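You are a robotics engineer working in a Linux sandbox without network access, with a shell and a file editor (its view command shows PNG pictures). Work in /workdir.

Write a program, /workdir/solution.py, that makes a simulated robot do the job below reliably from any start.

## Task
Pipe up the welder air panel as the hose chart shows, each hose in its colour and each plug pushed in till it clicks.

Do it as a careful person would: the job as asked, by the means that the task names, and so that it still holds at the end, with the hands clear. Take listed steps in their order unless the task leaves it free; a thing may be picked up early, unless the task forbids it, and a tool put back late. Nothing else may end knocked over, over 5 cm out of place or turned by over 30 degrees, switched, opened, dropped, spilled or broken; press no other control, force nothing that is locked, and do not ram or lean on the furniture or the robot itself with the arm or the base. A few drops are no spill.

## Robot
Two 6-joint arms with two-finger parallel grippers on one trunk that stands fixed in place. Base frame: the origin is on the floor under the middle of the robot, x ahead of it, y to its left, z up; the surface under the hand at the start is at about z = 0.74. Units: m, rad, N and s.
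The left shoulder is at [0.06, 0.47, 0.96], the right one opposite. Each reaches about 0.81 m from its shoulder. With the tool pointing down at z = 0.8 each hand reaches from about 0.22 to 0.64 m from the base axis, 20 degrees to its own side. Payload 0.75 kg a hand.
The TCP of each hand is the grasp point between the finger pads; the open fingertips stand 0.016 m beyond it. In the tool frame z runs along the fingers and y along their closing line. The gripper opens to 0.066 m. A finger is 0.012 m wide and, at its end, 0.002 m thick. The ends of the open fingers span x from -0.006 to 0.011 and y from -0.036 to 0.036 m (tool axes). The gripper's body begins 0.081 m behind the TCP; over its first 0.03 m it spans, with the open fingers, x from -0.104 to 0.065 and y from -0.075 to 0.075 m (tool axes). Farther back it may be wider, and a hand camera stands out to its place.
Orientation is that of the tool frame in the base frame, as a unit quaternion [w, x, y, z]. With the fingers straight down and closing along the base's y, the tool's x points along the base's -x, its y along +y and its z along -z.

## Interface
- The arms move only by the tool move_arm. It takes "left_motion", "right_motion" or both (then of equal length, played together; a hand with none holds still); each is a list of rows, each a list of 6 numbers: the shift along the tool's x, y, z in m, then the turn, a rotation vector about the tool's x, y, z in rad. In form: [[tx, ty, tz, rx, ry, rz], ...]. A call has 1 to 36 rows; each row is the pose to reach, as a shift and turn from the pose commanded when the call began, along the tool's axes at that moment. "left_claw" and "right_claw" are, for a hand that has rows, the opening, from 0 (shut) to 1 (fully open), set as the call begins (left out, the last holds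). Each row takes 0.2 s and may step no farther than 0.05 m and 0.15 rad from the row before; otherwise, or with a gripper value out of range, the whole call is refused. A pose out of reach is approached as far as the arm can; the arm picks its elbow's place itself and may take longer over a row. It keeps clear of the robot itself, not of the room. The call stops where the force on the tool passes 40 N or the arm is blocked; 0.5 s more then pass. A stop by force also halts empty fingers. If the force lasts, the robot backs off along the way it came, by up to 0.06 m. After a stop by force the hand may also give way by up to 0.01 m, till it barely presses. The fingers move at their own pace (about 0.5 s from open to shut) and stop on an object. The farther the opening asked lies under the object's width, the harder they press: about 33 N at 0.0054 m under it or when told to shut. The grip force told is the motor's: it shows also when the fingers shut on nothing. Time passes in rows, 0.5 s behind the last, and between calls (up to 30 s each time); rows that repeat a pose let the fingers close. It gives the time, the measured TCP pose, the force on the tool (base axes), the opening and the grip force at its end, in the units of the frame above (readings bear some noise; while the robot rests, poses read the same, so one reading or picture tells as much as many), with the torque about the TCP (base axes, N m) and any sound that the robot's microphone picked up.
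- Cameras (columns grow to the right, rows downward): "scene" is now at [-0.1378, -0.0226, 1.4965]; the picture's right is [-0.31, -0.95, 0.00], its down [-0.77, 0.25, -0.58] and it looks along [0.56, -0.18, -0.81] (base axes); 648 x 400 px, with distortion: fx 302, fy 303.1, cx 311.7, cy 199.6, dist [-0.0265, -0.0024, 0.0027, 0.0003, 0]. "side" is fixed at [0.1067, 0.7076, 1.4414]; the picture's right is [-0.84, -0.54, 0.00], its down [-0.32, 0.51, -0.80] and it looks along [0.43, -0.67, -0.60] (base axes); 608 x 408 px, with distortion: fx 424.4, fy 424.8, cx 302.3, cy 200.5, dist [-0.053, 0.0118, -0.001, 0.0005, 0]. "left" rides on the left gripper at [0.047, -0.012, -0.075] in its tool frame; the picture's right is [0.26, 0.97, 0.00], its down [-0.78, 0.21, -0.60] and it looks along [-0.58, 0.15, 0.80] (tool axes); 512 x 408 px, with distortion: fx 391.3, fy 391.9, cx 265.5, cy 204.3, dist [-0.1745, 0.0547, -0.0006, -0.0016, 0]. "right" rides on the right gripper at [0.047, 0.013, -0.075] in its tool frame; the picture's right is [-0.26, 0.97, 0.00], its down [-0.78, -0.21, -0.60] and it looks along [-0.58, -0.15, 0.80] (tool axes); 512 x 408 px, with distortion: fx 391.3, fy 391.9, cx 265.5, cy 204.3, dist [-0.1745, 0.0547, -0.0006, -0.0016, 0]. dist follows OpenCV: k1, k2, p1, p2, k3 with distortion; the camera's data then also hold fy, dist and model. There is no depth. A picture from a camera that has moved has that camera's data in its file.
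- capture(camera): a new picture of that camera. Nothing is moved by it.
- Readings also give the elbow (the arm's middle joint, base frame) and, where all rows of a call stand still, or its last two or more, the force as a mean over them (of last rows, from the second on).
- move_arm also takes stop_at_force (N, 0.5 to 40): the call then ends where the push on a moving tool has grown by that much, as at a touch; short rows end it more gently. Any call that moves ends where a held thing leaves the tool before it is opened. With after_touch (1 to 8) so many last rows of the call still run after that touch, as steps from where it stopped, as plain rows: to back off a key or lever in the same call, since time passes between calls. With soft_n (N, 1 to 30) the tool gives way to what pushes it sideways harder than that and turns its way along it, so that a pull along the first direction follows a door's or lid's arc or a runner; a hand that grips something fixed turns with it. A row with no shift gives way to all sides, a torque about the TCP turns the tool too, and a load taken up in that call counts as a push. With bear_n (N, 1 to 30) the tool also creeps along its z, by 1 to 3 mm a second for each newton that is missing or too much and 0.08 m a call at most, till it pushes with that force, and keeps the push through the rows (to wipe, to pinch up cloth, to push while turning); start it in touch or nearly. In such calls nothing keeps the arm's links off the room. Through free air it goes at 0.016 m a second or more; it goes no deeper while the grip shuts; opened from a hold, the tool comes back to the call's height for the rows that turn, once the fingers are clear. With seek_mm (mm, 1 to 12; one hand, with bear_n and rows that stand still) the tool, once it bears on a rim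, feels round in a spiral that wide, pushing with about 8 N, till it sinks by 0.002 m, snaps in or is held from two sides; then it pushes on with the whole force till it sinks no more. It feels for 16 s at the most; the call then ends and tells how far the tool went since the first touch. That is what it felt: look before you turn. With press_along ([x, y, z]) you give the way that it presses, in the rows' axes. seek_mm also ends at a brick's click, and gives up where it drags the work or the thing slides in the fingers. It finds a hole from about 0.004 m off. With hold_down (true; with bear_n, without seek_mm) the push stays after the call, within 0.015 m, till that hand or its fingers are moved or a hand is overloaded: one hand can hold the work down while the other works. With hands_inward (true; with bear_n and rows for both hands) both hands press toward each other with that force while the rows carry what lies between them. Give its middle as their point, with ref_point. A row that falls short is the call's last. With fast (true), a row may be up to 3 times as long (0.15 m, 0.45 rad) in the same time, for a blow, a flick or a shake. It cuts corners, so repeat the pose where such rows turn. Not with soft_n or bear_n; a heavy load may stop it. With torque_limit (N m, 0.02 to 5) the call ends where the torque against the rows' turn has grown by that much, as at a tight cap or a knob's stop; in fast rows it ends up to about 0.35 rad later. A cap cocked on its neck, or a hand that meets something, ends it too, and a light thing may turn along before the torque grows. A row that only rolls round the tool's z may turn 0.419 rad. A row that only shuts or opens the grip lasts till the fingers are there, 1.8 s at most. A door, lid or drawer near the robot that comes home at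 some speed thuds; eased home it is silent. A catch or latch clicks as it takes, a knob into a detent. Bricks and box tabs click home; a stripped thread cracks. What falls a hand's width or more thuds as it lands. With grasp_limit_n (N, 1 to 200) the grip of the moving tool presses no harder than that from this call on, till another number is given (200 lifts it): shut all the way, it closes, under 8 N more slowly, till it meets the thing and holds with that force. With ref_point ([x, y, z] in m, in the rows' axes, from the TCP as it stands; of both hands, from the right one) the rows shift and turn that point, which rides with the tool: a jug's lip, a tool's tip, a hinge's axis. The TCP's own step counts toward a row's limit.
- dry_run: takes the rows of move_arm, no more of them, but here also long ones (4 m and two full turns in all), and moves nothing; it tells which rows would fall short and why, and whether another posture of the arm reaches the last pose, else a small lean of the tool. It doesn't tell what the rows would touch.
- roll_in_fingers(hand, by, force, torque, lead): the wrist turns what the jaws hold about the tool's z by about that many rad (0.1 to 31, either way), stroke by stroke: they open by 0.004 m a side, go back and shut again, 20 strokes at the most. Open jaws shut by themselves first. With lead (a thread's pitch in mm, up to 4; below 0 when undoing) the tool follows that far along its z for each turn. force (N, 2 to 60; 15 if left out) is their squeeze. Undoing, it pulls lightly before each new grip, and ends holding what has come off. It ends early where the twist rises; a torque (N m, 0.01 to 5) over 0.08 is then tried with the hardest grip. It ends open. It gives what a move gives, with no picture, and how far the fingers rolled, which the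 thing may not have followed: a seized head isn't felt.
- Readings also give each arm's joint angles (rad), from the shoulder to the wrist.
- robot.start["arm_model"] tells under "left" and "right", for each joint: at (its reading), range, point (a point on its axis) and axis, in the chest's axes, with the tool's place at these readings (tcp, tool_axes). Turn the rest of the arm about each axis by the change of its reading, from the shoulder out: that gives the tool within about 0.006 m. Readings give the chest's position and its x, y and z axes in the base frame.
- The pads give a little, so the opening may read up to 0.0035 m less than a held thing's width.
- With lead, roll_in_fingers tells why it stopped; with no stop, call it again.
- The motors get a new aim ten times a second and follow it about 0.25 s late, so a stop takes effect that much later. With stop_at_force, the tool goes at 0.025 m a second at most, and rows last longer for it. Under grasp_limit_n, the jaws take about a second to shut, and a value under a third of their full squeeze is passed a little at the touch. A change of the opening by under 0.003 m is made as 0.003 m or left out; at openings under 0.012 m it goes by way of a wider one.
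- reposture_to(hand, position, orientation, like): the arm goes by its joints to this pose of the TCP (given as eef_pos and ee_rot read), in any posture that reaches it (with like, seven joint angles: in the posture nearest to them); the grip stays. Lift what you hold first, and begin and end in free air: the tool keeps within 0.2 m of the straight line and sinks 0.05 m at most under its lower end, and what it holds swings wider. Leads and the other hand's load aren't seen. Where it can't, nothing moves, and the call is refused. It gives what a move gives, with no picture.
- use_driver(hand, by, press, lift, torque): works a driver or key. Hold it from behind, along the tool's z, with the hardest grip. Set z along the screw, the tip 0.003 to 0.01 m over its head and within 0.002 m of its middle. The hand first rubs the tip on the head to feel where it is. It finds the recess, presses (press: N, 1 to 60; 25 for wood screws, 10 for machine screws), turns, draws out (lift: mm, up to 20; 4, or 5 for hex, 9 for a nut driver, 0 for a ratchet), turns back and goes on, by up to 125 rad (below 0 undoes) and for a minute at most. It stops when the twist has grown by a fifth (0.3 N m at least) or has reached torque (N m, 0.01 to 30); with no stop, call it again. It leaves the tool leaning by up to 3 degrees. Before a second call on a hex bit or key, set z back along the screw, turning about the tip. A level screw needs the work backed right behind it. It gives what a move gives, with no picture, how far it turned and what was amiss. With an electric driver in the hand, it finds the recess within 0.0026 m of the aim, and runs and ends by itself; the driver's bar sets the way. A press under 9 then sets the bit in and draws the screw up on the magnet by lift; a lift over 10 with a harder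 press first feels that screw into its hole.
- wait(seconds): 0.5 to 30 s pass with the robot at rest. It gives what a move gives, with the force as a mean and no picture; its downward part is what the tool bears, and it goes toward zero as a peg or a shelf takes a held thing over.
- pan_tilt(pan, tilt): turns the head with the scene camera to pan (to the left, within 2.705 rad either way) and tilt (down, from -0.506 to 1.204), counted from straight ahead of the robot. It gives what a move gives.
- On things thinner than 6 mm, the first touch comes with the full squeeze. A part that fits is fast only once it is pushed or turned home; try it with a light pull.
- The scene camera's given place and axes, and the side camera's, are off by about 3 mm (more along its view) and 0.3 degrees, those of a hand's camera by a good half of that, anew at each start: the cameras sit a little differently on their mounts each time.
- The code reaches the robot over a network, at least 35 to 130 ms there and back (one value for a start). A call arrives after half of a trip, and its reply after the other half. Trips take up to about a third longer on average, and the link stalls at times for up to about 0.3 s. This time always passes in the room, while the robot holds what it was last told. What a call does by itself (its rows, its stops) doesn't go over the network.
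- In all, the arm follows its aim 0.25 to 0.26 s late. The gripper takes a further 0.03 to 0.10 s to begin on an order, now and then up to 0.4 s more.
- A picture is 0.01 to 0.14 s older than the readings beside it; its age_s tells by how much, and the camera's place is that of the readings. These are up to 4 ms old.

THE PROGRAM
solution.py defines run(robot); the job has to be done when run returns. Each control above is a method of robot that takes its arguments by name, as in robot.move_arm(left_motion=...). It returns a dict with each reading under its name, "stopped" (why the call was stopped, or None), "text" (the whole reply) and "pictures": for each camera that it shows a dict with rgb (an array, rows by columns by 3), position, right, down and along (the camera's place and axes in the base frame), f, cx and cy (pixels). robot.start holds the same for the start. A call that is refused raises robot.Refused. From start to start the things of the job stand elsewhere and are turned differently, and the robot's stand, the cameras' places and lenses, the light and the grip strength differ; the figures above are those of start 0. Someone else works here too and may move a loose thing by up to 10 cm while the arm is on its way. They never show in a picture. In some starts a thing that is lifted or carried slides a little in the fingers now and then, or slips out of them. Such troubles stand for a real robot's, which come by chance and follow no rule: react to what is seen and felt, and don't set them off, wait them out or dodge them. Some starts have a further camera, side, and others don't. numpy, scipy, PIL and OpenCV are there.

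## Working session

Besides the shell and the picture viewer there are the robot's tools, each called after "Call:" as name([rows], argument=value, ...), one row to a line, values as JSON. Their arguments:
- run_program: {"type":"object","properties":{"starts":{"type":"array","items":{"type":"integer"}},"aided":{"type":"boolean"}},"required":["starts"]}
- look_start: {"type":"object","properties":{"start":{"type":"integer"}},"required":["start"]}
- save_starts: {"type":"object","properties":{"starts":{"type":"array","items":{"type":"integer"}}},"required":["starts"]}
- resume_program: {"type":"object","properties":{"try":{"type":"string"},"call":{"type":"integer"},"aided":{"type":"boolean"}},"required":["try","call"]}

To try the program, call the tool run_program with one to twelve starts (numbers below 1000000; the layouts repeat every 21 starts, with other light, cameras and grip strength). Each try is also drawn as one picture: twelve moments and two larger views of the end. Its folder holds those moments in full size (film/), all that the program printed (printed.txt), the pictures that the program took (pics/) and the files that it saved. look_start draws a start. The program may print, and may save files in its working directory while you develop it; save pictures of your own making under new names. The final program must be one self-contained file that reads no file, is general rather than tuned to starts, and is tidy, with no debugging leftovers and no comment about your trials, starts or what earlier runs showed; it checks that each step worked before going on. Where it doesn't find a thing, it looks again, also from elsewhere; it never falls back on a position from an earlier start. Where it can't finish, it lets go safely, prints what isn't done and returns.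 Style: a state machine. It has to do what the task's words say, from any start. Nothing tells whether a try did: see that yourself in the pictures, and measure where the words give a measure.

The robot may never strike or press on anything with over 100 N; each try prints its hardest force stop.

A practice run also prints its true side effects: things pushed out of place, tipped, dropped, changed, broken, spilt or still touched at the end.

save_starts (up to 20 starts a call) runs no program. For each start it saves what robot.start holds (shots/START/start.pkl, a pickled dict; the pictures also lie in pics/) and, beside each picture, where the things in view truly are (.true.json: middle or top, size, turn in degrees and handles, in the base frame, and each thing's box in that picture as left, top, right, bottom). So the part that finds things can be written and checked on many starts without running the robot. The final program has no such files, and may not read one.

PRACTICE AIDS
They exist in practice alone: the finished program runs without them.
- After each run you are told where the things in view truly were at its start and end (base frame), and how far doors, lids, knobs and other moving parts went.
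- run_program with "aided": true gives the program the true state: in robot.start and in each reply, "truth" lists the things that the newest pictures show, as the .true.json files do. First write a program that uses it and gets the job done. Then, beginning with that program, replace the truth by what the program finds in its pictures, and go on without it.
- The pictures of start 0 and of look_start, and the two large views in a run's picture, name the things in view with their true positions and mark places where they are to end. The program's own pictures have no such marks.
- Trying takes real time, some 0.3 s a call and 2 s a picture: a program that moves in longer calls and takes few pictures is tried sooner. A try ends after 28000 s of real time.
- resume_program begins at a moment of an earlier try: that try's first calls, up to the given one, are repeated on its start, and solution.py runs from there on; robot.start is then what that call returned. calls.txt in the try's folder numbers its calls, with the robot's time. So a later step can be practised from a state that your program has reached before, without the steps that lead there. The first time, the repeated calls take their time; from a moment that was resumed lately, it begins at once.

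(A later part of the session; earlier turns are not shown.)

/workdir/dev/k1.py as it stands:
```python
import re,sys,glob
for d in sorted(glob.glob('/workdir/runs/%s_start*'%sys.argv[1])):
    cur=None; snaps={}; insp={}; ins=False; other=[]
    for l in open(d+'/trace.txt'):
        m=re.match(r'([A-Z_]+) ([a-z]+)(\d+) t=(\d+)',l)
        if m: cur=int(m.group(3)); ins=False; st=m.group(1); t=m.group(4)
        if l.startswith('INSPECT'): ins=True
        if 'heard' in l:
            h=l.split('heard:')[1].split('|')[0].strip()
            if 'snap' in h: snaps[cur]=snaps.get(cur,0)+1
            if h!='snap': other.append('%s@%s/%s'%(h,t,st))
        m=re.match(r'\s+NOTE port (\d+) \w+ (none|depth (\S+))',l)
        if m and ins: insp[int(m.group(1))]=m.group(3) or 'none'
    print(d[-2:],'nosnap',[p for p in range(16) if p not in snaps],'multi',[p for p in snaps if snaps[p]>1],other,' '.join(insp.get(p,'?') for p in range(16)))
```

Call:
run_program(starts=[66,67,68,69,70,71,72,73,74,75,76,77])

```text
start 66: the program ran to its end; ended at 2033 s after 1253 calls; force stops 5, the hardest at 40 N; side effects: none; picture: runs/018_start66/film.png
truly, at the start (base frame, m): blue air hose middle [0.349, 0.272, 0.744]; blue hose plug middle [0.462, 0.258, 0.748], turned -109.0 degrees; blue hose plug middle [0.447, 0.213, 0.748], turned -109.0 degrees; red air hose middle [0.386, 0.437, 0.744]; red hose plug middle [0.496, 0.411, 0.748], turned -116.0 degrees; red hose plug middle [0.476, 0.368, 0.748], turned -116.0 degrees; yellow air hose middle [0.304, 0.117, 0.744]; yellow hose plug middle [0.41, 0.156, 0.748], turned -82.0 degrees; yellow hose plug middle [0.416, 0.109, 0.748], turned -82.0 degrees; black air hose middle [0.361, -0.022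, 0.747]; black hose plug middle [0.473, -0.021, 0.748], turned -104.0 degrees; black hose plug middle [0.461, -0.068, 0.748], turned -104.0 degrees; green air hose middle [0.38, 0.101, 0.747]; green hose plug middle [0.49, 0.11, 0.748], turned -95.0 degrees; green hose plug middle [0.486, 0.062, 0.748], turned -95.0 degrees; yellow air hose middle [0.3, -0.203, 0.744]
truly, at the end (base frame, m): blue air hose middle [0.44, 0.278, 0.797]; blue hose plug middle [0.538, 0.213, 0.79], turned 90.0 degrees; blue hose plug middle [0.537, 0.351, 0.79], turned 90.0 degrees; red air hose middle [0.437, 0.29, 0.765]; red hose plug middle [0.539, 0.309, 0.79], turned -90.0 degrees; red hose plug middle [0.539, 0.255, 0.79], turned -90.0 degrees; yellow air hose middle [0.446, 0.093, 0.787]; yellow hose plug middle [0.538, 0.021, 0.79], turned -90.0 degrees; yellow hose plug middle [0.538, 0.17, 0.79], turned -89.0 degrees; black air hose middle [0.439, 0.081, 0.772]; black hose plug middle [0.538, 0.117, 0.79], turned 91.0 degrees; black hose plug middle [0.538, 0.063, 0.79], turned 89.0 degrees; green air hose middle [0.432, -0.061, 0.771]; green hose plug middle [0.537, -0.021, 0.789], turned -91.0 degrees; green hose plug middle [0.539, -0.117, 0.79], turned -90.0 degrees; yellow air hose middle [0.44, -0.117, 0.781]
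ALL seated 16 setbacks 37 clock 2033 real 7258

start 67: the program ran to its end; ended at 1463 s after 951 calls; force stops 26, the hardest at 64 N; side effects: none; picture: runs/018_start67/film.png
truly, at the start (base frame, m): blue air hose middle [0.329, 0.33, 0.744]; blue hose plug middle [0.436, 0.371, 0.748], turned -81.0 degrees; blue hose plug middle [0.443, 0.323, 0.748], turned -81.0 degrees; red air hose middle [0.343, 0.455, 0.744]; red hose plug middle [0.453, 0.482, 0.748], turned -88.0 degrees; red hose plug middle [0.455, 0.434, 0.748], turned -88.0 degrees; yellow air hose middle [0.289, 0.261, 0.744]; yellow hose plug middle [0.402, 0.264, 0.748], turned -101.0 degrees; yellow hose plug middle [0.392, 0.218, 0.748], turned -100.0 degrees; black air hose middle [0.309, 0.066, 0.744]; black hose plug middle [0.419, 0.092, 0.748], turned -89.0 degrees; black hose plug middle [0.42, 0.044, 0.748], turned -89.0 degrees; green air hose middle [0.394, 0.183, 0.745]; green hose plug middle [0.473, 0.263, 0.748], turned -91.0 degrees; green hose plug middle [0.47, 0.214, 0.748], turned -93.0 degrees; yellow air hose middle [0.305, -0.153, 0.744]
truly, at the end (base frame, m): blue air hose middle [0.434, 0.35, 0.763]; blue hose plug middle [0.525, 0.381, 0.75], turned 119.0 degrees; blue hose plug middle [0.537, 0.313, 0.79], turned 90.0 degrees; red air hose middle [0.429, 0.385, 0.809]; red hose plug middle [0.536, 0.409, 0.791], turned -90.0 degrees; red hose plug middle [0.538, 0.355, 0.79], turned -91.0 degrees; yellow air hose middle [0.433, 0.195, 0.778]; yellow hose plug middle [0.538, 0.271, 0.789], turned -88.0 degrees; yellow hose plug middle [0.538, 0.121, 0.79], turned -91.0 degrees; black air hose middle [0.43, 0.191, 0.772];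 black hose plug middle [0.538, 0.217, 0.79], turned -90.0 degrees; black hose plug middle [0.539, 0.163, 0.79], turned -90.0 degrees; green air hose middle [0.454, -0.012, 0.77]; green hose plug middle [0.538, 0.079, 0.79], turned -90.0 degrees; green hose plug middle [0.538, -0.017, 0.79], turned -91.0 degrees; yellow air hose middle [0.44, -0.017, 0.782]
NOT seated 15 setbacks 30 clock 1462 real 5923

start 68: the program ran to its end; ended at 1045 s after 743 calls; force stops 1, the hardest at 40 N; side effects: none; picture: runs/018_start68/film.png
truly, at the start (base frame, m): blue air hose middle [0.304, 0.158, 0.744]; blue hose plug middle [0.415, 0.183, 0.748], turned -90.0 degrees; blue hose plug middle [0.415, 0.135, 0.748], turned -90.0 degrees; red air hose middle [0.314, 0.238, 0.744]; red hose plug middle [0.422, 0.275, 0.748], turned -84.0 degrees; red hose plug middle [0.427, 0.227, 0.748], turned -84.0 degrees; yellow air hose middle [0.287, 0.011, 0.744]; yellow hose plug middle [0.388, 0.061, 0.748], turned -76.0 degrees; yellow hose plug middle [0.399, 0.014, 0.748], turned -76.0 degrees; black air hose middle [0.318, -0.149, 0.744]; black hose plug middle [0.43, -0.134, 0.748], turned -95.0 degrees; black hose plug middle [0.426, -0.181, 0.748], turned -95.0 degrees; green air hose middle [0.398, -0.092, 0.744]; green hose plug middle [0.509, -0.066, 0.748], turned -89.0 degrees; green hose plug middle [0.509, -0.114, 0.748], turned -89.0 degrees; yellow air hose middle [0.381, -0.385, 0.748]
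truly, at the end (base frame, m): blue air hose middle [0.442, 0.183, 0.777]; blue hose plug middle [0.538, 0.113, 0.79], turned -91.0 degrees; blue hose plug middle [0.538, 0.251, 0.79], turned -89.0 degrees; red air hose middle [0.43, 0.172, 0.776]; red hose plug middle [0.539, 0.209, 0.79], turned -90.0 degrees; red hose plug middle [0.539, 0.155, 0.79], turned -90.0 degrees; yellow air hose middle [0.446, -0.005, 0.783]; yellow hose plug middle [0.538, -0.079, 0.79], turned -92.0 degrees; yellow hose plug middle [0.538, 0.071, 0.79], turned -89.0 degrees; black air hose middle [0.437, -0.041, 0.772]; black hose plug middle [0.538, 0.016, 0.79], turned -88.0 degrees; black hose plug middle [0.538, -0.037, 0.789], turned -89.0 degrees; green air hose middle [0.439, -0.138, 0.773]; green hose plug middle [0.539, -0.121, 0.79], turned -91.0 degrees; green hose plug middle [0.538, -0.216, 0.79], turned -92.0 degrees; yellow air hose middle [0.449, -0.196, 0.777]
ALL seated 16 setbacks 4 clock 1045 real 3776

start 69: the program ran to its end; ended at 962 s after 693 calls; force stops 2, the hardest at 40 N; side effects: none; picture: runs/018_start69/film.png
truly, at the start (base frame, m): blue air hose middle [0.324, 0.179, 0.744]; blue hose plug middle [0.435, 0.201, 0.748], turned -91.0 degrees; blue hose plug middle [0.435, 0.153, 0.748], turned -91.0 degrees; red air hose middle [0.283, 0.332, 0.744]; red hose plug middle [0.396, 0.32, 0.748], turned -108.0 degrees; red hose plug middle [0.381, 0.275, 0.748], turned -108.0 degrees; yellow air hose middle [0.397, 0.081, 0.744]; yellow hose plug middle [0.508, 0.104, 0.748], turned -91.0 degrees; yellow hose plug middle [0.507, 0.056, 0.748], turned -91.0 degrees; black air hose middle [0.388, -0.097, 0.744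]; black hose plug middle [0.501, -0.082, 0.748], turned -95.0 degrees; black hose plug middle [0.497, -0.13, 0.748], turned -95.0 degrees; green air hose middle [0.302, 0.002, 0.744]; green hose plug middle [0.415, 0.002, 0.748], turned -102.0 degrees; green hose plug middle [0.405, -0.045, 0.748], turned -102.0 degrees; yellow air hose middle [0.307, -0.292, 0.747]
truly, at the end (base frame, m): blue air hose middle [0.443, 0.231, 0.78]; blue hose plug middle [0.539, 0.163, 0.79], turned -91.0 degrees; blue hose plug middle [0.538, 0.301, 0.79], turned -89.0 degrees; red air hose middle [0.43, 0.231, 0.769]; red hose plug middle [0.538, 0.259, 0.79], turned -90.0 degrees; red hose plug middle [0.538, 0.205, 0.79], turned -90.0 degrees; yellow air hose middle [0.447, 0.045, 0.783]; yellow hose plug middle [0.539, -0.029, 0.79], turned -92.0 degrees; yellow hose plug middle [0.539, 0.121, 0.79], turned -89.0 degrees; black air hose middle [0.43, 0.04, 0.769]; black hose plug middle [0.538, 0.067, 0.79], turned -90.0 degrees; black hose plug middle [0.538, 0.013, 0.79], turned -90.0 degrees; green air hose middle [0.43, -0.119, 0.78]; green hose plug middle [0.539, -0.167, 0.79], turned 90.0 degrees; green hose plug middle [0.539, -0.071, 0.79], turned 90.0 degrees; yellow air hose middle [0.431, -0.168, 0.783]
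ALL seated 16 setbacks 3 clock 962 real 3735

start 70: the program ran to its end; ended at 990 s after 701 calls; force stops 1, the hardest at 40 N; side effects: none; picture: runs/018_start70/film.png
truly, at the start (base frame, m): blue air hose middle [0.273, 0.274, 0.744]; blue hose plug middle [0.373, 0.327, 0.748], turned -74.0 degrees; blue hose plug middle [0.386, 0.281, 0.748], turned -74.0 degrees; red air hose middle [0.383, 0.425, 0.744]; red hose plug middle [0.493, 0.401, 0.748], turned -114.0 degrees; red hose plug middle [0.474, 0.357, 0.748], turned -114.0 degrees; yellow air hose middle [0.401, 0.172, 0.744]; yellow hose plug middle [0.512, 0.197, 0.748], turned -90.0 degrees; yellow hose plug middle [0.512, 0.149, 0.748], turned -90.0 degrees; black air hose middle [0.363, -0.006, 0.744]; black hose plug middle [0.474, 0.016, 0.748], turned -91.0 degrees; black hose plug middle [0.473, -0.032, 0.748], turned -91.0 degrees; green air hose middle [0.315, 0.095, 0.744]; green hose plug middle [0.423, 0.128, 0.748], turned -85.0 degrees; green hose plug middle [0.427, 0.08, 0.748], turned -85.0 degrees; yellow air hose middle [0.333, -0.206, 0.744]
truly, at the end (base frame, m): blue air hose middle [0.442, 0.331, 0.781]; blue hose plug middle [0.539, 0.263, 0.79], turned -91.0 degrees; blue hose plug middle [0.538, 0.4, 0.79], turned -89.0 degrees; red air hose middle [0.43, 0.33, 0.769]; red hose plug middle [0.538, 0.359, 0.79], turned -90.0 degrees; red hose plug middle [0.537, 0.305, 0.79], turned -90.0 degrees; yellow air hose middle [0.435, 0.146, 0.773]; yellow hose plug middle [0.539, 0.221, 0.79], turned -89.0 degrees; yellow hose plug middle [0.539, 0.071, 0.79], turned -91.0 degrees; black air hose middle [0.433, 0.145, 0.775]; black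 hose plug middle [0.538, 0.113, 0.79], turned -91.0 degrees; black hose plug middle [0.539, 0.167, 0.79], turned -90.0 degrees; green air hose middle [0.431, -0.018, 0.775]; green hose plug middle [0.538, -0.067, 0.79], turned 90.0 degrees; green hose plug middle [0.539, 0.029, 0.79], turned 91.0 degrees; yellow air hose middle [0.44, -0.065, 0.781]
ALL seated 16 setbacks 5 clock 990 real 3487

start 71: the program ran to its end; ended at 1020 s after 704 calls; force stops 0; side effects: none; picture: runs/018_start71/film.png
truly, at the start (base frame, m): blue air hose middle [0.382, 0.161, 0.744]; blue hose plug middle [0.496, 0.162, 0.748], turned -102.0 degrees; blue hose plug middle [0.486, 0.115, 0.748], turned -102.0 degrees; red air hose middle [0.363, 0.281, 0.744]; red hose plug middle [0.467, 0.327, 0.748], turned -78.0 degrees; red hose plug middle [0.477, 0.28, 0.748], turned -78.0 degrees; yellow air hose middle [0.278, 0.004, 0.747]; yellow hose plug middle [0.382, 0.051, 0.749], turned -77.0 degrees; yellow hose plug middle [0.39, 0.004, 0.748], turned -79.0 degrees; black air hose middle [0.383, -0.116, 0.744]; black hose plug middle [0.496, -0.127, 0.748], turned -108.0 degrees; black hose plug middle [0.481, -0.172, 0.748], turned -108.0 degrees; green air hose middle [0.383, 0.006, 0.744]; green hose plug middle [0.497, 0.007, 0.748], turned -103.0 degrees; green hose plug middle [0.487, -0.04, 0.748], turned -102.0 degrees; yellow air hose middle [0.272, -0.395, 0.744]
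truly, at the end (base frame, m): blue air hose middle [0.443, 0.18, 0.781]; blue hose plug middle [0.539, 0.113, 0.79], turned -90.0 degrees; blue hose plug middle [0.538, 0.25, 0.79], turned -89.0 degrees; red air hose middle [0.43, 0.18, 0.77]; red hose plug middle [0.539, 0.209, 0.79], turned -90.0 degrees; red hose plug middle [0.538, 0.155, 0.79], turned -90.0 degrees; yellow air hose middle [0.446, -0.005, 0.784]; yellow hose plug middle [0.538, -0.078, 0.79], turned -92.0 degrees; yellow hose plug middle [0.538, 0.07, 0.79], turned -89.0 degrees; black air hose middle [0.43, -0.01, 0.768]; black hose plug middle [0.537, 0.017, 0.79], turned -90.0 degrees; black hose plug middle [0.538, -0.037, 0.789], turned -90.0 degrees; green air hose middle [0.431, -0.168, 0.772]; green hose plug middle [0.539, -0.121, 0.79], turned -90.0 degrees; green hose plug middle [0.539, -0.217, 0.79], turned -90.0 degrees; yellow air hose middle [0.441, -0.217, 0.779]
ALL seated 16 setbacks 2 clock 1020 real 3755

start 72: the program ran to its end; ended at 1098 s after 767 calls; force stops 2, the hardest at 40 N; side effects: none; picture: runs/018_start72/film.png
truly, at the start (base frame, m): blue air hose middle [0.311, 0.125, 0.744]; blue hose plug middle [0.422, 0.153, 0.748], turned -88.0 degrees; blue hose plug middle [0.423, 0.105, 0.748], turned -88.0 degrees; red air hose middle [0.274, 0.29, 0.744]; red hose plug middle [0.387, 0.278, 0.748], turned -108.0 degrees; red hose plug middle [0.372, 0.233, 0.748], turned -108.0 degrees; yellow air hose middle [0.365, 0.009, 0.748]; yellow hose plug middle [0.461, 0.061, 0.748], turned -71.0 degrees; yellow hose plug middle [0.471, 0.043, 0.748], turned -66.0 degrees; black air hose middle [0.329, -0.082, 0.744]; black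 hose plug middle [0.436, -0.128, 0.748], turned -125.0 degrees; black hose plug middle [0.398, -0.169, 0.748], turned -127.0 degrees; green air hose middle [0.338, 0.021, 0.753]; green hose plug middle [0.437, -0.02, 0.75], turned 77.0 degrees; green hose plug middle [0.426, -0.043, 0.749], turned 46.0 degrees; yellow air hose middle [0.38, -0.383, 0.744]
truly, at the end (base frame, m): blue air hose middle [0.443, 0.181, 0.781]; blue hose plug middle [0.539, 0.113, 0.79], turned -91.0 degrees; blue hose plug middle [0.539, 0.251, 0.79], turned -89.0 degrees; red air hose middle [0.431, 0.18, 0.769]; red hose plug middle [0.538, 0.209, 0.79], turned -90.0 degrees; red hose plug middle [0.539, 0.155, 0.79], turned -90.0 degrees; yellow air hose middle [0.471, -0.031, 0.778]; yellow hose plug middle [0.539, 0.07, 0.79], turned -88.0 degrees; yellow hose plug middle [0.538, -0.078, 0.79], turned -92.0 degrees; black air hose middle [0.43, -0.008, 0.769]; black hose plug middle [0.538, 0.017, 0.79], turned -89.0 degrees; black hose plug middle [0.539, -0.037, 0.79], turned -90.0 degrees; green air hose middle [0.437, -0.171, 0.775]; green hose plug middle [0.538, -0.122, 0.79], turned 92.0 degrees; green hose plug middle [0.538, -0.217, 0.79], turned 89.0 degrees; yellow air hose middle [0.439, -0.215, 0.789]
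ALL seated 16 setbacks 8 clock 1098 real 4006

start 73: the program ran to its end; ended at 999 s after 691 calls; force stops 2, the hardest at 40 N; side effects: none; picture: runs/018_start73/film.png
truly, at the start (base frame, m): blue air hose middle [0.312, 0.276, 0.749]; blue hose plug middle [0.419, 0.293, 0.749], turned 106.0 degrees; blue hose plug middle [0.414, 0.238, 0.748], turned 64.0 degrees; red air hose middle [0.268, 0.319, 0.744]; red hose plug middle [0.369, 0.367, 0.748], turned -77.0 degrees; red hose plug middle [0.382, 0.321, 0.748], turned -77.0 degrees; yellow air hose middle [0.34, 0.202, 0.744]; yellow hose plug middle [0.448, 0.169, 0.748], turned -120.0 degrees; yellow hose plug middle [0.424, 0.127, 0.748], turned -118.0 degrees; black air hose middle [0.392, -0.045, 0.744]; black hose plug middle [0.503, -0.025, 0.748], turned -92.0 degrees; black hose plug middle [0.501, -0.073, 0.748], turned -92.0 degrees; green air hose middle [0.349, 0.031, 0.744]; green hose plug middle [0.453, 0.077, 0.748], turned -78.0 degrees; green hose plug middle [0.463, 0.03, 0.748], turned -78.0 degrees; yellow air hose middle [0.319, -0.185, 0.752]
truly, at the end (base frame, m): blue air hose middle [0.449, 0.276, 0.776]; blue hose plug middle [0.539, 0.213, 0.79], turned 89.0 degrees; blue hose plug middle [0.538, 0.35, 0.79], turned 92.0 degrees; red air hose middle [0.43, 0.281, 0.77]; red hose plug middle [0.539, 0.309, 0.79], turned -90.0 degrees; red hose plug middle [0.538, 0.255, 0.79], turned -90.0 degrees; yellow air hose middle [0.446, 0.096, 0.782]; yellow hose plug middle [0.538, 0.021, 0.79], turned -91.0 degrees; yellow hose plug middle [0.539, 0.171, 0.79], turned -89.0 degrees; black air hose middle [0.43, 0.089, 0.769]; black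 hose plug middle [0.538, 0.117, 0.79], turned -91.0 degrees; black hose plug middle [0.539, 0.063, 0.79], turned -90.0 degrees; green air hose middle [0.437, -0.07, 0.778]; green hose plug middle [0.538, -0.117, 0.79], turned -90.0 degrees; green hose plug middle [0.538, -0.021, 0.79], turned -89.0 degrees; yellow air hose middle [0.431, -0.118, 0.772]
ALL seated 16 setbacks 2 clock 999 real 3959

start 74: the program ran to its end; ended at 953 s after 690 calls; force stops 2, the hardest at 40 N; side effects: none; picture: runs/018_start74/film.png
truly, at the start (base frame, m): blue air hose middle [0.286, 0.197, 0.744]; blue hose plug middle [0.378, 0.264, 0.748], turned -66.0 degrees; blue hose plug middle [0.397, 0.22, 0.748], turned -66.0 degrees; red air hose middle [0.299, 0.345, 0.744]; red hose plug middle [0.41, 0.367, 0.748], turned -91.0 degrees; red hose plug middle [0.409, 0.319, 0.748], turned -91.0 degrees; yellow air hose middle [0.398, 0.202, 0.752]; yellow hose plug middle [0.503, 0.162, 0.748], turned -123.0 degrees; yellow hose plug middle [0.476, 0.122, 0.748], turned -123.0 degrees; black air hose middle [0.316, -0.028, 0.744]; black hose plug middle [0.431, -0.021, 0.748], turned -98.0 degrees; black hose plug middle [0.421, -0.068, 0.748], turned -98.0 degrees; green air hose middle [0.285, 0.049, 0.744]; green hose plug middle [0.394, 0.078, 0.748], turned -87.0 degrees; green hose plug middle [0.398, 0.03, 0.748], turned -89.0 degrees; yellow air hose middle [0.359, -0.28, 0.744]
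truly, at the end (base frame, m): blue air hose middle [0.442, 0.281, 0.781]; blue hose plug middle [0.538, 0.213, 0.79], turned -91.0 degrees; blue hose plug middle [0.538, 0.35, 0.79], turned -89.0 degrees; red air hose middle [0.431, 0.281, 0.769]; red hose plug middle [0.539, 0.309, 0.79], turned -90.0 degrees; red hose plug middle [0.539, 0.255, 0.79], turned -90.0 degrees; yellow air hose middle [0.45, 0.098, 0.786]; yellow hose plug middle [0.538, 0.022, 0.79], turned -91.0 degrees; yellow hose plug middle [0.539, 0.171, 0.79], turned -89.0 degrees; black air hose middle [0.43, 0.09, 0.773]; black hose plug middle [0.539, 0.117, 0.79], turned -90.0 degrees; black hose plug middle [0.539, 0.063, 0.79], turned -90.0 degrees; green air hose middle [0.431, -0.068, 0.772]; green hose plug middle [0.538, -0.021, 0.79], turned -90.0 degrees; green hose plug middle [0.539, -0.117, 0.79], turned -90.0 degrees; yellow air hose middle [0.44, -0.114, 0.779]
ALL seated 16 setbacks 4 clock 953 real 3302

start 75: the program ran to its end; ended at 1447 s after 871 calls; force stops 8, the hardest at 40 N; side effects: none; picture: runs/018_start75/film.png
truly, at the start (base frame, m): blue air hose middle [0.259, 0.105, 0.745]; blue hose plug middle [0.359, 0.162, 0.748], turned -74.0 degrees; blue hose plug middle [0.374, 0.099, 0.748], turned -81.0 degrees; red air hose middle [0.359, 0.263, 0.744]; red hose plug middle [0.47, 0.288, 0.748], turned -89.0 degrees; red hose plug middle [0.471, 0.24, 0.748], turned -89.0 degrees; yellow air hose middle [0.386, 0.097, 0.744]; yellow hose plug middle [0.498, 0.081, 0.748], turned -111.0 degrees; yellow hose plug middle [0.481, 0.036, 0.748], turned -111.0 degrees; black air hose middle [0.296, -0.185, 0.744]; black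 hose plug middle [0.39, -0.122, 0.748], turned -68.0 degrees; black hose plug middle [0.408, -0.166, 0.748], turned -68.0 degrees; green air hose middle [0.374, -0.085, 0.744]; green hose plug middle [0.481, -0.078, 0.748], turned -88.0 degrees; green hose plug middle [0.483, -0.126, 0.748], turned -89.0 degrees; yellow air hose middle [0.293, -0.345, 0.744]
truly, at the end (base frame, m): blue air hose middle [0.443, 0.181, 0.781]; blue hose plug middle [0.539, 0.113, 0.79], turned -90.0 degrees; blue hose plug middle [0.539, 0.251, 0.79], turned -89.0 degrees; red air hose middle [0.43, 0.18, 0.77]; red hose plug middle [0.539, 0.209, 0.79], turned -89.0 degrees; red hose plug middle [0.538, 0.155, 0.79], turned -90.0 degrees; yellow air hose middle [0.445, -0.003, 0.784]; yellow hose plug middle [0.539, -0.079, 0.79], turned -91.0 degrees; yellow hose plug middle [0.539, 0.07, 0.79], turned -89.0 degrees; black air hose middle [0.429, -0.021, 0.779]; black hose plug middle [0.538, -0.037, 0.789], turned 90.0 degrees; black hose plug middle [0.538, 0.017, 0.79], turned 91.0 degrees; green air hose middle [0.434, -0.154, 0.772]; green hose plug middle [0.539, -0.121, 0.79], turned -90.0 degrees; green hose plug middle [0.539, -0.217, 0.79], turned -90.0 degrees; yellow air hose middle [0.44, -0.215, 0.779]
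NOT seated 15 setbacks 27 clock 1447 real 5290

start 76: the program ran to its end; ended at 1390 s after 846 calls; force stops 4, the hardest at 45 N; side effects: none; picture: runs/018_start76/film.png
truly, at the start (base frame, m): blue air hose middle [0.374, 0.169, 0.744]; blue hose plug middle [0.487, 0.175, 0.748], turned -99.0 degrees; blue hose plug middle [0.48, 0.128, 0.748], turned -99.0 degrees; red air hose middle [0.344, 0.274, 0.744]; red hose plug middle [0.452, 0.309, 0.748], turned -85.0 degrees; red hose plug middle [0.457, 0.261, 0.748], turned -85.0 degrees; yellow air hose middle [0.348, 0.043, 0.744]; yellow hose plug middle [0.457, 0.072, 0.748], turned -87.0 degrees; yellow hose plug middle [0.46, 0.025, 0.748], turned -87.0 degrees; black air hose middle [0.394, -0.144, 0.744]; black hose plug middle [0.507, -0.129, 0.748], turned -95.0 degrees; black hose plug middle [0.503, -0.177, 0.748], turned -95.0 degrees; green air hose middle [0.288, -0.055, 0.744]; green hose plug middle [0.394, -0.015, 0.748], turned -82.0 degrees; green hose plug middle [0.401, -0.063, 0.748], turned -82.0 degrees; yellow air hose middle [0.328, -0.372, 0.744]
truly, at the end (base frame, m): blue air hose middle [0.446, 0.182, 0.772]; blue hose plug middle [0.539, 0.113, 0.79], turned -91.0 degrees; blue hose plug middle [0.538, 0.25, 0.79], turned -89.0 degrees; red air hose middle [0.431, 0.172, 0.769]; red hose plug middle [0.538, 0.209, 0.79], turned -90.0 degrees; red hose plug middle [0.539, 0.155, 0.79], turned -90.0 degrees; yellow air hose middle [0.445, -0.005, 0.78]; yellow hose plug middle [0.539, -0.079, 0.79], turned -92.0 degrees; yellow hose plug middle [0.538, 0.07, 0.79], turned -89.0 degrees; black air hose middle [0.429, -0.021, 0.777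]; black hose plug middle [0.538, -0.037, 0.789], turned 90.0 degrees; black hose plug middle [0.538, 0.017, 0.79], turned 90.0 degrees; green air hose middle [0.438, -0.171, 0.778]; green hose plug middle [0.539, -0.217, 0.79], turned -90.0 degrees; green hose plug middle [0.539, -0.121, 0.79], turned -89.0 degrees; yellow air hose middle [0.431, -0.219, 0.774]
ALL seated 16 setbacks 22 clock 1390 real 4757

start 77: the program ran to its end; ended at 1021 s after 717 calls; force stops 3, the hardest at 41 N; side effects: none; picture: runs/018_start77/film.png
truly, at the start (base frame, m): blue air hose middle [0.335, 0.166, 0.744]; blue hose plug middle [0.449, 0.18, 0.748], turned -94.0 degrees; blue hose plug middle [0.443, 0.133, 0.748], turned -95.0 degrees; red air hose middle [0.365, 0.256, 0.744]; red hose plug middle [0.456, 0.322, 0.748], turned -67.0 degrees; red hose plug middle [0.477, 0.278, 0.748], turned -66.0 degrees; yellow air hose middle [0.3, 0.079, 0.747]; yellow hose plug middle [0.415, 0.061, 0.748], turned -110.0 degrees; yellow hose plug middle [0.389, 0.012, 0.748], turned -114.0 degrees; black air hose middle [0.288, -0.146, 0.747]; black hose plug middle [0.399, -0.126, 0.748], turned -92.0 degrees; black hose plug middle [0.398, -0.175, 0.748], turned -94.0 degrees; green air hose middle [0.382, 0.024, 0.744]; green hose plug middle [0.494, 0.041, 0.748], turned -94.0 degrees; green hose plug middle [0.492, -0.007, 0.748], turned -93.0 degrees; yellow air hose middle [0.386, -0.382, 0.744]
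truly, at the end (base frame, m): blue air hose middle [0.443, 0.181, 0.782]; blue hose plug middle [0.539, 0.113, 0.79], turned -91.0 degrees; blue hose plug middle [0.539, 0.25, 0.79], turned -89.0 degrees; red air hose middle [0.429, 0.18, 0.77]; red hose plug middle [0.538, 0.209, 0.79], turned -90.0 degrees; red hose plug middle [0.538, 0.155, 0.79], turned -90.0 degrees; yellow air hose middle [0.445, -0.005, 0.788]; yellow hose plug middle [0.538, 0.07, 0.79], turned 92.0 degrees; yellow hose plug middle [0.539, -0.079, 0.79], turned 89.0 degrees; black air hose middle [0.446, -0.054, 0.777]; black hose plug middle [0.537, 0.016, 0.79], turned -88.0 degrees; black hose plug middle [0.538, -0.037, 0.789], turned -90.0 degrees; green air hose middle [0.431, -0.157, 0.775]; green hose plug middle [0.539, -0.121, 0.79], turned -90.0 degrees; green hose plug middle [0.538, -0.217, 0.79], turned -91.0 degrees; yellow air hose middle [0.44, -0.216, 0.781]
ALL seated 16 setbacks 4 clock 1021 real 3720
```

```bash
cd /workdir/dev; cp -r ../src ../src_018; python k1.py 018; cat tr.py; for s in 66 67 75 76; do echo == $s; grep -E "^[a-z_]+, " ../runs/018_start$s/trace.txt | sed 's/to [0-9.]* mm/to N mm/' | cut -c1-130 | sort | uniq -c | sort -rn | head -14; done
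```

```text
66 nosnap [] multi [1] ['pop@1473/SET_DOWN', 'pop@1700/SET_DOWN'] -1.4 0.4 0.0 -0.4 -1.4 0.2 0.0 -0.5 -0.9 -0.0 0.6 0.1 -0.8 -0.3 -0.2 0.4
67 nosnap [0] multi [] [] ? -1.6 -0.8 -1.4 -0.8 0.6 1.2 0.4 -0.9 1.1 -0.0 0.3 0.6 -1.5 -0.8 0.3
68 nosnap [] multi [] [] -0.2 0.5 0.4 0.6 0.5 1.0 -0.2 -0.2 0.5 -0.2 -0.4 -1.4 1.1 -0.6 0.1 -0.1
69 nosnap [] multi [] [] -0.5 -0.9 -0.4 0.6 0.7 -0.4 -0.6 -0.4 0.6 0.4 0.4 -0.4 -1.1 0.4 -0.8 -0.4
70 nosnap [] multi [] [] -0.8 -0.7 -1.3 0.3 0.4 1.8 -0.2 0.2 0.4 0.1 -0.0 0.5 -0.5 0.2 0.7 -0.0
71 nosnap [] multi [] [] -0.5 0.6 -0.1 1.5 -0.4 -0.7 -0.7 -1.1 0.8 0.1 0.6 -0.5 0.1 -0.4 0.6 0.1
72 nosnap [] multi [] [] -0.3 -0.0 0.5 0.4 0.1 -0.2 -1.0 -1.1 -1.1 -0.1 -0.0 -0.9 0.1 -0.0 -0.0 -0.6
73 nosnap [] multi [] [] -1.5 0.1 -1.1 -0.0 -0.7 0.1 0.8 -1.0 -0.7 -1.3 -1.0 -1.1 -1.0 -1.1 0.0 0.4
74 nosnap [] multi [] ['thud@105/RELAY'] -1.1 0.2 -0.2 -0.0 -0.3 1.2 0.3 -0.4 -0.4 0.4 1.0 -1.2 -0.7 -1.4 -1.1 0.1
75 nosnap [14] multi [] [] -0.0 0.3 -1.0 0.4 0.8 0.2 -0.8 0.5 0.6 -0.6 1.0 -0.6 -0.8 -0.3 ? 0.6
76 nosnap [] multi [] [] -0.8 -1.2 0.2 0.6 -1.1 0.2 -0.5 0.3 -0.6 -0.7 0.7 0.3 -0.1 -0.3 0.5 -0.1
77 nosnap [] multi [] [] 0.3 0.9 0.3 1.4 0.6 1.1 0.6 1.0 1.5 1.2 0.9 1.3 -0.2 -0.2 -1.4 0.8
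import sys,re
# compact trace: tr.py RUN [from_t to_t] ; env V=1 for push details
import os
V=int(os.environ.get('V',0))
run=sys.argv[1]; lo,hi=(float(sys.argv[2]),float(sys.argv[3])) if len(sys.argv)>3 else (0,1e9)
t=0; out=['']; push=[]; last=''; heard=''
def flush():
    global push,heard
    if not push: return
    if V: out.append('   '+' '.join('%s(%s,%s)f%s/%d'%p for p in push)+heard)
    else:
        g=[p for p in push if p[3]=='-']; q=[p for p in push if p[3]!='-']
        if q: out[-1]+=' {%s,%s>%s f%s/%d%s}'%(*(g[-1][1:3] if g else '??'),q[-1][0],q[-1][3],max(p[4] for p in q),heard)
    push=[]; heard=''
for l in open('/workdir/runs/%s/trace.txt'%run):
    l=l.rstrip(); m=re.search(r' t=(\d+) #',l)
    if m: t=int(m.group(1))
    if not lo<=t<=hi: continue
    s=l.strip()
    if s.startswith('push tip'):
        m=re.match(r'push tip \[(\S+) (\S+) (\S+)\] F \[(\S+) .* f (\S+)',s); push.append((m.group(1),m.group(2),m.group(3),m.group(5),-float(m.group(4)))); continue
    if 'move_arm' in s and push: heard+=(' '+s.split('heard:')[1].split('|')[0].strip()[:12] if 'heard' in s else '')+(' STOP' if 'stopped' in s else ''); continue
    if s.startswith(('RELEASE','ALIGN','RECOVER','PULL','SET_DOWN')) or re.match(r'[a-z_]+, ',s): flush()
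    if s.startswith('GRASP'): out.append(s[6:200].replace('tilt ','').replace('roll ','r').replace('skew ','k').replace('open ','o').replace('cost ','c'))
    elif s.startswith('NOTE'): out[-1]+=' ['+s[10:].replace('depth ','')+']'
    elif s.startswith(('SET_DOWN','Traceback','File','INSPECT','Not done: no')) or 'Error' in s: out.append(' '+s[:140])
    elif re.match(r'[a-z_]+, ',s): out.append(' !t=%d #%s '%(t,last)+s[:120].replace('plug for port ','#'))
    elif s.startswith('grip gap') and 'force 0.' not in s: out[-1]+=' g'+s.split()[2]
    elif s.startswith('#') and 'look' in s:
        last=s.split()[0][1:]
        if 'held' in s and V: out.append('   '+s.replace('look rings ','')[:150])
    elif s.startswith('*') and V: out.append('   '+s[:130])
    elif 'move_arm' in s: out[-1]+=' <'+s.replace('move_arm','')[:150]+'>'
res=[]
for l in out:
    l=re.sub(r' land (\[.*?\])/(\S+?)/\S+ s0.00 over (\d+)',r' >\1o\3',l); l=re.sub(r'<#(\d+)\s+stopped in row (\d+).*?(\d+ N|>|$)>?',r'<#\1 stop r\2>',l)
    l=re.sub(r'( \[\d+ \w+ none\])+',' [none]',l); l=re.sub(r': stopped in row.*','',l); l=re.sub(r', \w+ #\d+:',':',l); l=l.replace(' r0.00','').replace(' k0.0','').replace(' o27','').replace(' b1','').replace(' snap','!')
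    l=re.sub(r' ?\(the readings[^>]*>?','',l); l=l[:24] if 'INSPECT' in l else l
    key=re.sub(r'[\d.]+','',l)
    if res and key==res[-1][0] and not re.match(r'\w',l): res[-1][2]+=1
    else: res.append([key,l[:200],1])
print('\n'.join(l+(' x%d'%n if n>1 else '') for _,l,n in res))
== 66
      7 plan, black plug for port 6: there is no room for the fingers
      5 grasp, blue plug for port 4: the fingers closed to N mm
      5 grasp, black plug for port 7: the fingers closed to N mm
      3 approach, blue plug for port 1: the plug is not where it was
      2 grasp, black plug for port 6: the fingers closed to N mm
      2 approach, blue plug for port 4: the plug is not where it was
      1 grasp, blue plug for port 4: the fingers were held up
== 67
      5 grasp, blue plug for port 1: the fingers closed to N mm
      2 grasp, yellow plug for port 8: the fingers closed to N mm
      1 recover, blue plug for port 1: the move was stopped: stopped in row 3 (left hand): the force on the tool passed its limit at 54 N 
      1 recover, blue plug for port 1: the move was stopped: stopped in row 3 (left hand): the force on the tool passed its limit at 45 N 
      1 recover, blue plug for port 1: the move was stopped: stopped in row 3 (left hand): the force on the tool passed its limit at 44 N 
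      1 recover, blue plug for port 1: the move was stopped: stopped in row 3 (left hand): the force on the tool passed its limit at 43 N 
      1 recover, blue plug for port 1: the move was stopped: stopped in row 3 (left hand): the force on the tool passed its limit at 42 N 
      1 recover, blue plug for port 1: the move was stopped: stopped in row 2 (left hand): the force on the tool passed its limit at 45 N 
      1 recover, blue plug for port 1: the move was stopped: stopped in row 2 (left hand): the force on the tool passed its limit at 41 N 
      1 recover, blue plug for port 1: the move was stopped: stopped in row 2 (left hand): the force on the tool passed its limit at 40 N 
      1 plan, yellow plug for port 8: there is no room for the fingers
      1 grasp, blue plug for port 1: the fingers were held up
      1 find, blue plug for port 1: the move was stopped: stopped in row 3 (left hand): the force on the tool passed its limit at 64 N (th
      1 find, blue plug for port 1: the move was stopped: stopped in row 3 (left hand): the force on the tool passed its limit at 63 N (th
== 75
     20 plan, blue plug for port 15: there is no room for the fingers
      2 grasp, blue plug for port 15: the fingers closed to N mm
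      1 relay, blue plug for port 14: the pose is out of reach
      1 approach, yellow plug for port 10: the plug is not where it was
      1 approach, blue plug for port 14: the plug is not where it was
== 76
     13 approach, red plug for port 16: the plug is not where it was
      2 grasp, blue plug for port 4: the fingers closed to N mm
      1 release, red plug for port 16: the pose is out of reach
      1 grasp, blue plug for port 4: the move was stopped: stopped in row 10 (left hand): the force on the tool passed its limit at 45 N (
      1 approach, blue plug for port 4: the plug is not where it was
```

```bash
cd /workdir/dev; F() { sed 's/\]o0/]/; s/ \[[0-9]* [a-z]* [-0-9.]* s[0-9.]*\]//g' | cut -c1-170; }; python tr.py 018_start67 | F | tail -60
```

```text
blue0 t=449 #256 l 0.00 o17 c21.2 at [-29 211 8]/-24/3 s0.67 leash 115 g4.4
 SET_DOWN blue0 t=457 #264 <#265 stop r6>
blue0 t=486 #279 l 0.25 k-0.2 o26 c18.2 at [-128 285 8]/142/1 s0.62 entry [32 42] g0.0
 !t=486 #279 grasp: the fingers closed to 0.0 mm
blue0 t=522 #296 l 0.25 c36.6 at [-35 206 8]/-52/-1 s0.65 leash 133 g4.0
 SET_DOWN blue0 t=530 #305 g25.6
 !t=551 #319 approach: the plug is not where it was
blue0 t=574 #325 l 0.00 c33.8 at [-27 231 7]/-13/-1 s0.82 leash 115
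 !t=574 #325 grasp: the fingers were held up
blue0 t=599 #339 l b-1 0.85 r-0.06 k0.2 o49 c61.3 at [-46 235 15]/-18/-2 s0.62 g0.8
 !t=599 #339 grasp: the fingers closed to 0.8 mm
blue0 t=629 #356 l b-1 0.85 r0.12 k0.2 o32 c28.2 at [-25 203 7]/-18/1 s0.95 entry [32 -42] g4.8
 !t=629 #356 grasp: the fingers closed to 4.8 mm
blue0 t=664 #371 l 0.25 c38.4 at [-24 185 7]/-48/0 s0.96 leash 97 g4.8
 SET_DOWN blue0 t=672 #379 <#380 stop r5>
blue0 t=701 #397 l 0.00 o17 c7.9 at [-41 186 8]/-57/-8 s0.92 leash 151 g3.6
 SET_DOWN blue0 t=707 #403
blue0 t=745 #420 l b-1 0.85 k-0.2 o26 c41.8 at [-23 275 9]/15/-11 s0.88 g7.2
 !t=745 #420 grasp: the fingers closed to 7.2 mm
blue0 t=772 #435 l b-1 0.85 k-0.2 o26 c38.2 at [-14 277 8]/13/-1 s0.91 <#437 stop r1> g14.4 <#439 stop r9>
 !t=777 #435 carry: the move was stopped
 !t=780 #435 recover: the move was stopped
 !t=784 #435 find: the arm was stopped: stopped (left hand): the force on the tool passed its limit at 63 N (th
 !t=786 #435 find: the arm was stopped: stopped (left hand): the force on the tool passed its limit at 61 N (th <#448 stop r3>
 !t=789 #435 find: the move was stopped x2
 !t=794 #435 recover: the move was stopped
 !t=797 #435 find: the move was stopped
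 !t=799 #435 recover: the move was stopped
 !t=803 #435 find: the move was stopped
 !t=805 #435 recover: the move was stopped
 !t=809 #435 find: the move was stopped
 !t=811 #435 recover: the move was stopped
 !t=815 #435 find: the move was stopped
 !t=817 #435 recover: the move was stopped
 !t=821 #435 find: the move was stopped
 !t=823 #435 recover: the move was stopped
 !t=827 #435 find: the move was stopped
 !t=829 #435 recover: the move was stopped
black5 t=845 #488 l 0.55 c0.1 at [-128 -13 7]/-2/1 s0.82 >[-63 -3 8] g14.8 {0.3,0.8>17.3 f41/14!}
black6 t=892 #521 l 0.65 r0.06 c4.2 at [-26 91 7]/9/-0 s0.85 entry [32 -22] g14.8 {-1.2,1.0>15.8 f41/12}
black6 t=931 #553 l 0.55 c0.0 at [-14 63 50]/-0/-2 s0.55 g14.4 {?,?>17.4 f48/9! STOP}
 !t=958 #571 plan: there is no room for the fingers
yellow7 t=978 #575 l 0.45 r-0.12 o21 c9.2 at [-134 -84 8]/18/1 s0.83 >[-48 -79 9]o1 g8.8
 !t=978 #575 grasp: the fingers closed to 8.8 mm
yellow7 t=1000 #587 l 0.55 r-0.12 c6.9 at [-77 -86 8]/16/2 s0.94 >[-48 -79 9]o1 g0.0
 !t=1000 #587 grasp: the fingers closed to 0.0 mm
yellow7 t=1027 #603 l 0.75 r-0.12 o21 c16.0 at [-26 -135 7]/-6/0 s0.79 >[-63 -99 9]o1 g14.4
 !t=1033 #610 carry: the plug sits badly in the fingers
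 SET_DOWN yellow7 t=1037 #610
yellow7 t=1051 #616 l 0.55 r0.06 c0.3 at [-53 11 8]/-6/0 s0.95 >[-28 -49 9]o1 g14.4 {0.3,0.3>15.9 f32/15!}
yellow4 t=1088 #646 l 0.55 r-0.06 c0.8 at [-93 -70 10]/-80/-17 s0.97 g14.8 {-0.1,0.1>15.3 f24/15!}
green8 t=1124 #674 l 0.55 r0.06 c0.4 at [-150 -149 8]/-46/-0 s0.94 >[-63 -141 9] g14.4 {0.3,0.7>17.0 f41/19!}
green10 t=1166 #705 l 0.75 r0.12 k0.2 o32 c7.9 at [-139 -204 8]/-119/1 s0.92 g14.8 {0.7,0.4>17.0 f32/14!}
yellow11 t=1214 #737 r 0.55 o21 c5.8 at [-130 -260 9]/-11/-0 s0.95 >[-40 -261 9]o1 g14.8 {-0.1,0.2>16.6 f32/18 STOP!}
yellow9 t=1250 #767 r 0.65 r0.12 c5.6 at [-58 -278 8]/-36/-0 s0.96 g14.8 {-1.8,-0.7>16.1 f41/16 STOP STOP!}
blue13 t=1288 #798 r 0.55 c0.1 at [-141 -319 7]/-5/1 s0.96 >[-40 -345 9] g14.8 {0.8,-0.2>15.0 f24/17!}
blue14 t=1323 #828 r 0.55 r0.06 c0.4 at [-86 -372 8]/-46/-0 s0.96 g14.8 {-0.4,0.6>15.4 f32/15!}
red15 t=1360 #859 r 0.55 r-0.06 o21 c8.1 at [-134 -486 8]/-6/0 s0.93 >[-55 -461 9]o1 g14.8 {12.1,0.7>0.4 f6/20} {2.3,-0.4>15.6 f41/16!}
red12 t=1410 #903 r 0.55 c0.0 at [-84 -490 9]/-49/0 s0.98 g14.8 {0.5,-0.3>16.2 f41/15! STOP}
 INSPECT  t=1441 #932 [n
```

```bash
cd /workdir/dev; F() { sed 's/\]o0/]/; s/ \[[0-9]* [a-z]* [-0-9.]* s[0-9.]*\]//g' | cut -c1-170; }; python tr.py 018_start75 | F ; cat c3.py cr.py
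```

```text
red12 t=63 #22 r 0.00 c0.0 at [-78 -122 8]/-27/0 s0.75 leash 97 >[-140 -488 8] g4.6
blue0 t=114 #43 l 0.00 c0.0 at [-191 260 7]/16/2 s0.93 leash 97 >[-140 488 8] g4.9
yellow4 t=166 #66 l 0.00 c0.0 at [-54 182 7]/-20/-1 s0.94 leash 97 >[-140 288 8] g5.3
black6 t=205 #85 r 0.00 c0.0 at [-140 -65 7]/23/1 s0.93 leash 97 >[-140 152 8] g4.6
blue13 t=243 #104 r 0.00 c0.0 at [-50 -277 7]/4/2 s1.00 leash 97 >[-140 -328 8] g4.6
green10 t=280 #122 r 0.45 r-0.06 c1.3 at [-58 -26 6]/20/2 s0.99 >[-48 -17 8] g15.0 {0.3,-0.0>16.8 f32/14!}
green8 t=316 #153 r 0.45 r-0.06 c1.7 at [-77 21 7]/53/1 s1.00 g15.0 {0.5,-0.5>17.2 f41/15 STOP! STOP}
black6 t=358 #185 r 0.55 c0.3 at [-140 30 8]/-20/1 s0.75 >[-28 133 8] g15.0 {0.3,-0.3>16.8 f41/16!}
black5 t=397 #217 r 0.65 r-0.06 c2.4 at [-71 178 7]/43/1 s0.85 g14.7 {-0.8,-0.6>16.5 f41/16 STOP STOP!}
yellow7 t=458 #256 l 0.00 c0.0 at [-112 307 8]/14/1 s0.98 leash 97 >[-140 248 8] g4.6
yellow4 t=490 #274 l 0.55 o21 c5.7 at [-135 258 8]/14/1 s0.96 >[-40 261 8]o1 g14.3 {0.3,-0.2>16.5 f32/16!}
yellow7 t=538 #307 l 0.75 r-0.06 c9.8 at [-26 220 8]/1/1 s0.92 g14.7 {1.1,-1.1>-0.1 f6/21} {-0.3,0.0>11.0 f41/23 STOP STOP STOP}
yellow7 t=594 #353 r 0.55 c0.0 at [-19 23 51]/-4/-1 s0.86 g14.3 {?,?>17.7 f48/3 STOP!}
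red2 t=625 #372 l 0.65 r0.06 c0.5 at [-76 341 6]/2/1 s0.97 >[-48 355 8] g14.7 {-0.9,0.6>15.4 f32/16!}
red1 t=662 #403 l 0.65 r-0.12 c2.5 at [-28 325 8]/16/1 s0.96 g15.0 {0.7,0.0>16.7 f41/15!}
blue0 t=703 #435 l 0.55 r0.12 o21 c4.0 at [-138 528 8]/16/1 s1.00 >[-71 481 8]o1 g15.0 {0.8,0.1>16.1 f24/12!}
blue3 t=739 #463 l 0.55 r-0.06 c0.3 at [-58 463 7]/37/2 s0.99 g14.7 {-0.2,-0.8>16.4 f32/14!}
yellow11 t=781 #494 r 0.55 r-0.06 c1.1 at [-144 -229 8]/-5/0 s0.98 >[-48 -271 8]o1 g14.7 {-0.2,-0.0>16.0 f32/16!}
yellow9 t=835 #528 r 0.00 c0.0 at [-138 -296 8]/-55/1 s0.79 leash 61 g4.6
 SET_DOWN yellow9 t=843 #536
 !t=854 #543 approach: the plug is not where it was
yellow9 t=876 #549 r 0.65 r0.06 o44 c0.4 at [-82 -292 8]/-53/-5 s0.97 g15.0 {0.6,-0.3>14.7 f32/13!}
blue14 t=917 #581 r 0.00 c0.0 at [-90 -192 8]/57/2 s1.02 leash 97 >[-140 -328 8] g4.6
 !t=942 #596 plan: there is no room for the fingers
blue13 t=957 #602 r 0.00 c0.3 at [-134 -295 8]/68/3 s0.64 leash 103 >[-140 -328 8] g4.9
blue14 t=988 #620 r 0.55 c2.2 at [-152 -279 9]/63/3 s0.99 >[-28 -249 8] g0.0
 !t=988 #620 grasp: the fingers closed to 0.0 mm
 !t=1028 #653 approach: the plug is not where it was
blue13 t=1065 #668 r 0.25 k0.4 o32 c5.5 at [-347 -112 8]/124/2 s0.99 leash 49 >[-140 -352 8] <#673   right hand out of reach, approached as far as the arm can: row 1 (row
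 !t=1072 #668 relay: the pose is out of reach
 SET_DOWN blue13 t=1080 #676
blue14 t=1101 #683 r 0.00 c0.8 at [-190 -308 9]/-131/1 s0.96 leash 85 >[-140 -352 8] g4.2
blue13 t=1135 #700 r 0.55 c1.2 at [-150 -286 7]/62/2 s0.95 >[-28 -325 8] g14.7 {-0.0,0.5>15.9 f32/14!}
 !t=1175 #733 plan: there is no room for the fingers
blue14 t=1193 #739 r b-1 0.85 r0.06 o21 c30.1 at [-25 -252 7]/-20/1 s0.93 entry [70 0] g5.9
 !t=1193 #739 grasp: the fingers closed to 5.9 mm
 !t=1214 #752 plan: there is no room for the fingers x18
red15 t=1346 #792 r 0.55 r-0.06 o21 c10.0 at [-142 -578 7]/-77/-0 s0.98 >[-71 -481 8]o1 g14.7 {-1.1,0.1>16.5 f41/12!}
red12 t=1389 #822 r 0.55 c0.9 at [-147 -550 7]/-110/0 s1.00 g15.0 {-0.1,-0.8>16.3 f32/18!}
 INSPECT  t=1419 #848 [n
from lib import *
# c3.py cols run:idx ... : best top-down picture (of the last high views) before a GRASP idx, with the end's plug marked
import re
ims=[]
for a in sys.argv[2:]:
    run,i=a.split(':'); i=int(i); run=run if '_' in run else '017_start'+run; V=views(run)
    line=[l for l in open('/workdir/runs/%s/trace.txt'%run) if l.startswith('GRASP') and '#%d '%i in l][0]
    m=re.search(r'at \[(\S+) (\S+) (\S+)\]/(\S+)/',line); loc=np.array([float(m.group(k)) for k in (1,2,3)])/1000
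    best=None
    for j in [j for j in sorted(V) if j<i and V[j]['frame'][2,3]>0.92 and V[j]['held'] is None][-3:]:
        if i-j>10: continue
        v,panel,d=getview(run,j,False)
        xs=np.arange(0.02,-0.26,-0.001); ys=loc[1]+np.arange(0.16,-0.16,-0.001)
        P=place(panel.frame,np.stack(np.broadcast_arrays(xs[:,None],ys[None],-0.044),-1)); u=v.project(P)
        ok=(u>=0).all(-1)&(u<v.size).all(-1); sc=v.visible(u)[20:200,70:250].mean()
        if best is None or sc>best[0]: best=sc,(np.clip(sample(v.rgb,u)[...,::-1]*1.15,0,1)**0.85*255*ok[...,None]).astype(np.uint8).copy()
    im=best[1]; cv2.circle(im,(160,int(20-loc[0]*1000)),3,(255,0,255),-1); cv2.putText(im,a+' '+line.split()[1],(5,270),0,0.55,(255,0,255),2); ims.append(im)
c=int(sys.argv[1])
while len(ims)%c: ims.append(ims[0]*0)
cv2.imwrite('/workdir/pics/a.png',np.vstack([np.hstack(ims[k:k+c]) for k in range(0,len(ims),c)])); print(len(ims))
from lib import *
# usage: cr.py cols run:idx ...   crops around the fingertips
ims=[]
for a in sys.argv[2:]:
    run,i=a.split(':'); L=loadlog(run); im=pic(L[int(i)])['rgb'][...,::-1]
    im=(np.clip(im/255*1.25,0,1)**0.8*255).astype(np.uint8); cv2.putText(im,a,(5,22),0,0.6,(0,255,255),2); ims.append(cv2.resize(im,(400,319),interpolation=cv2.INTER_AREA))
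c=int(sys.argv[1])
while len(ims)%c: ims.append(ims[0]*0)
cv2.imwrite('/workdir/pics/a.png',np.vstack([np.hstack(ims[k:k+c]) for k in range(0,len(ims),c)]))
```

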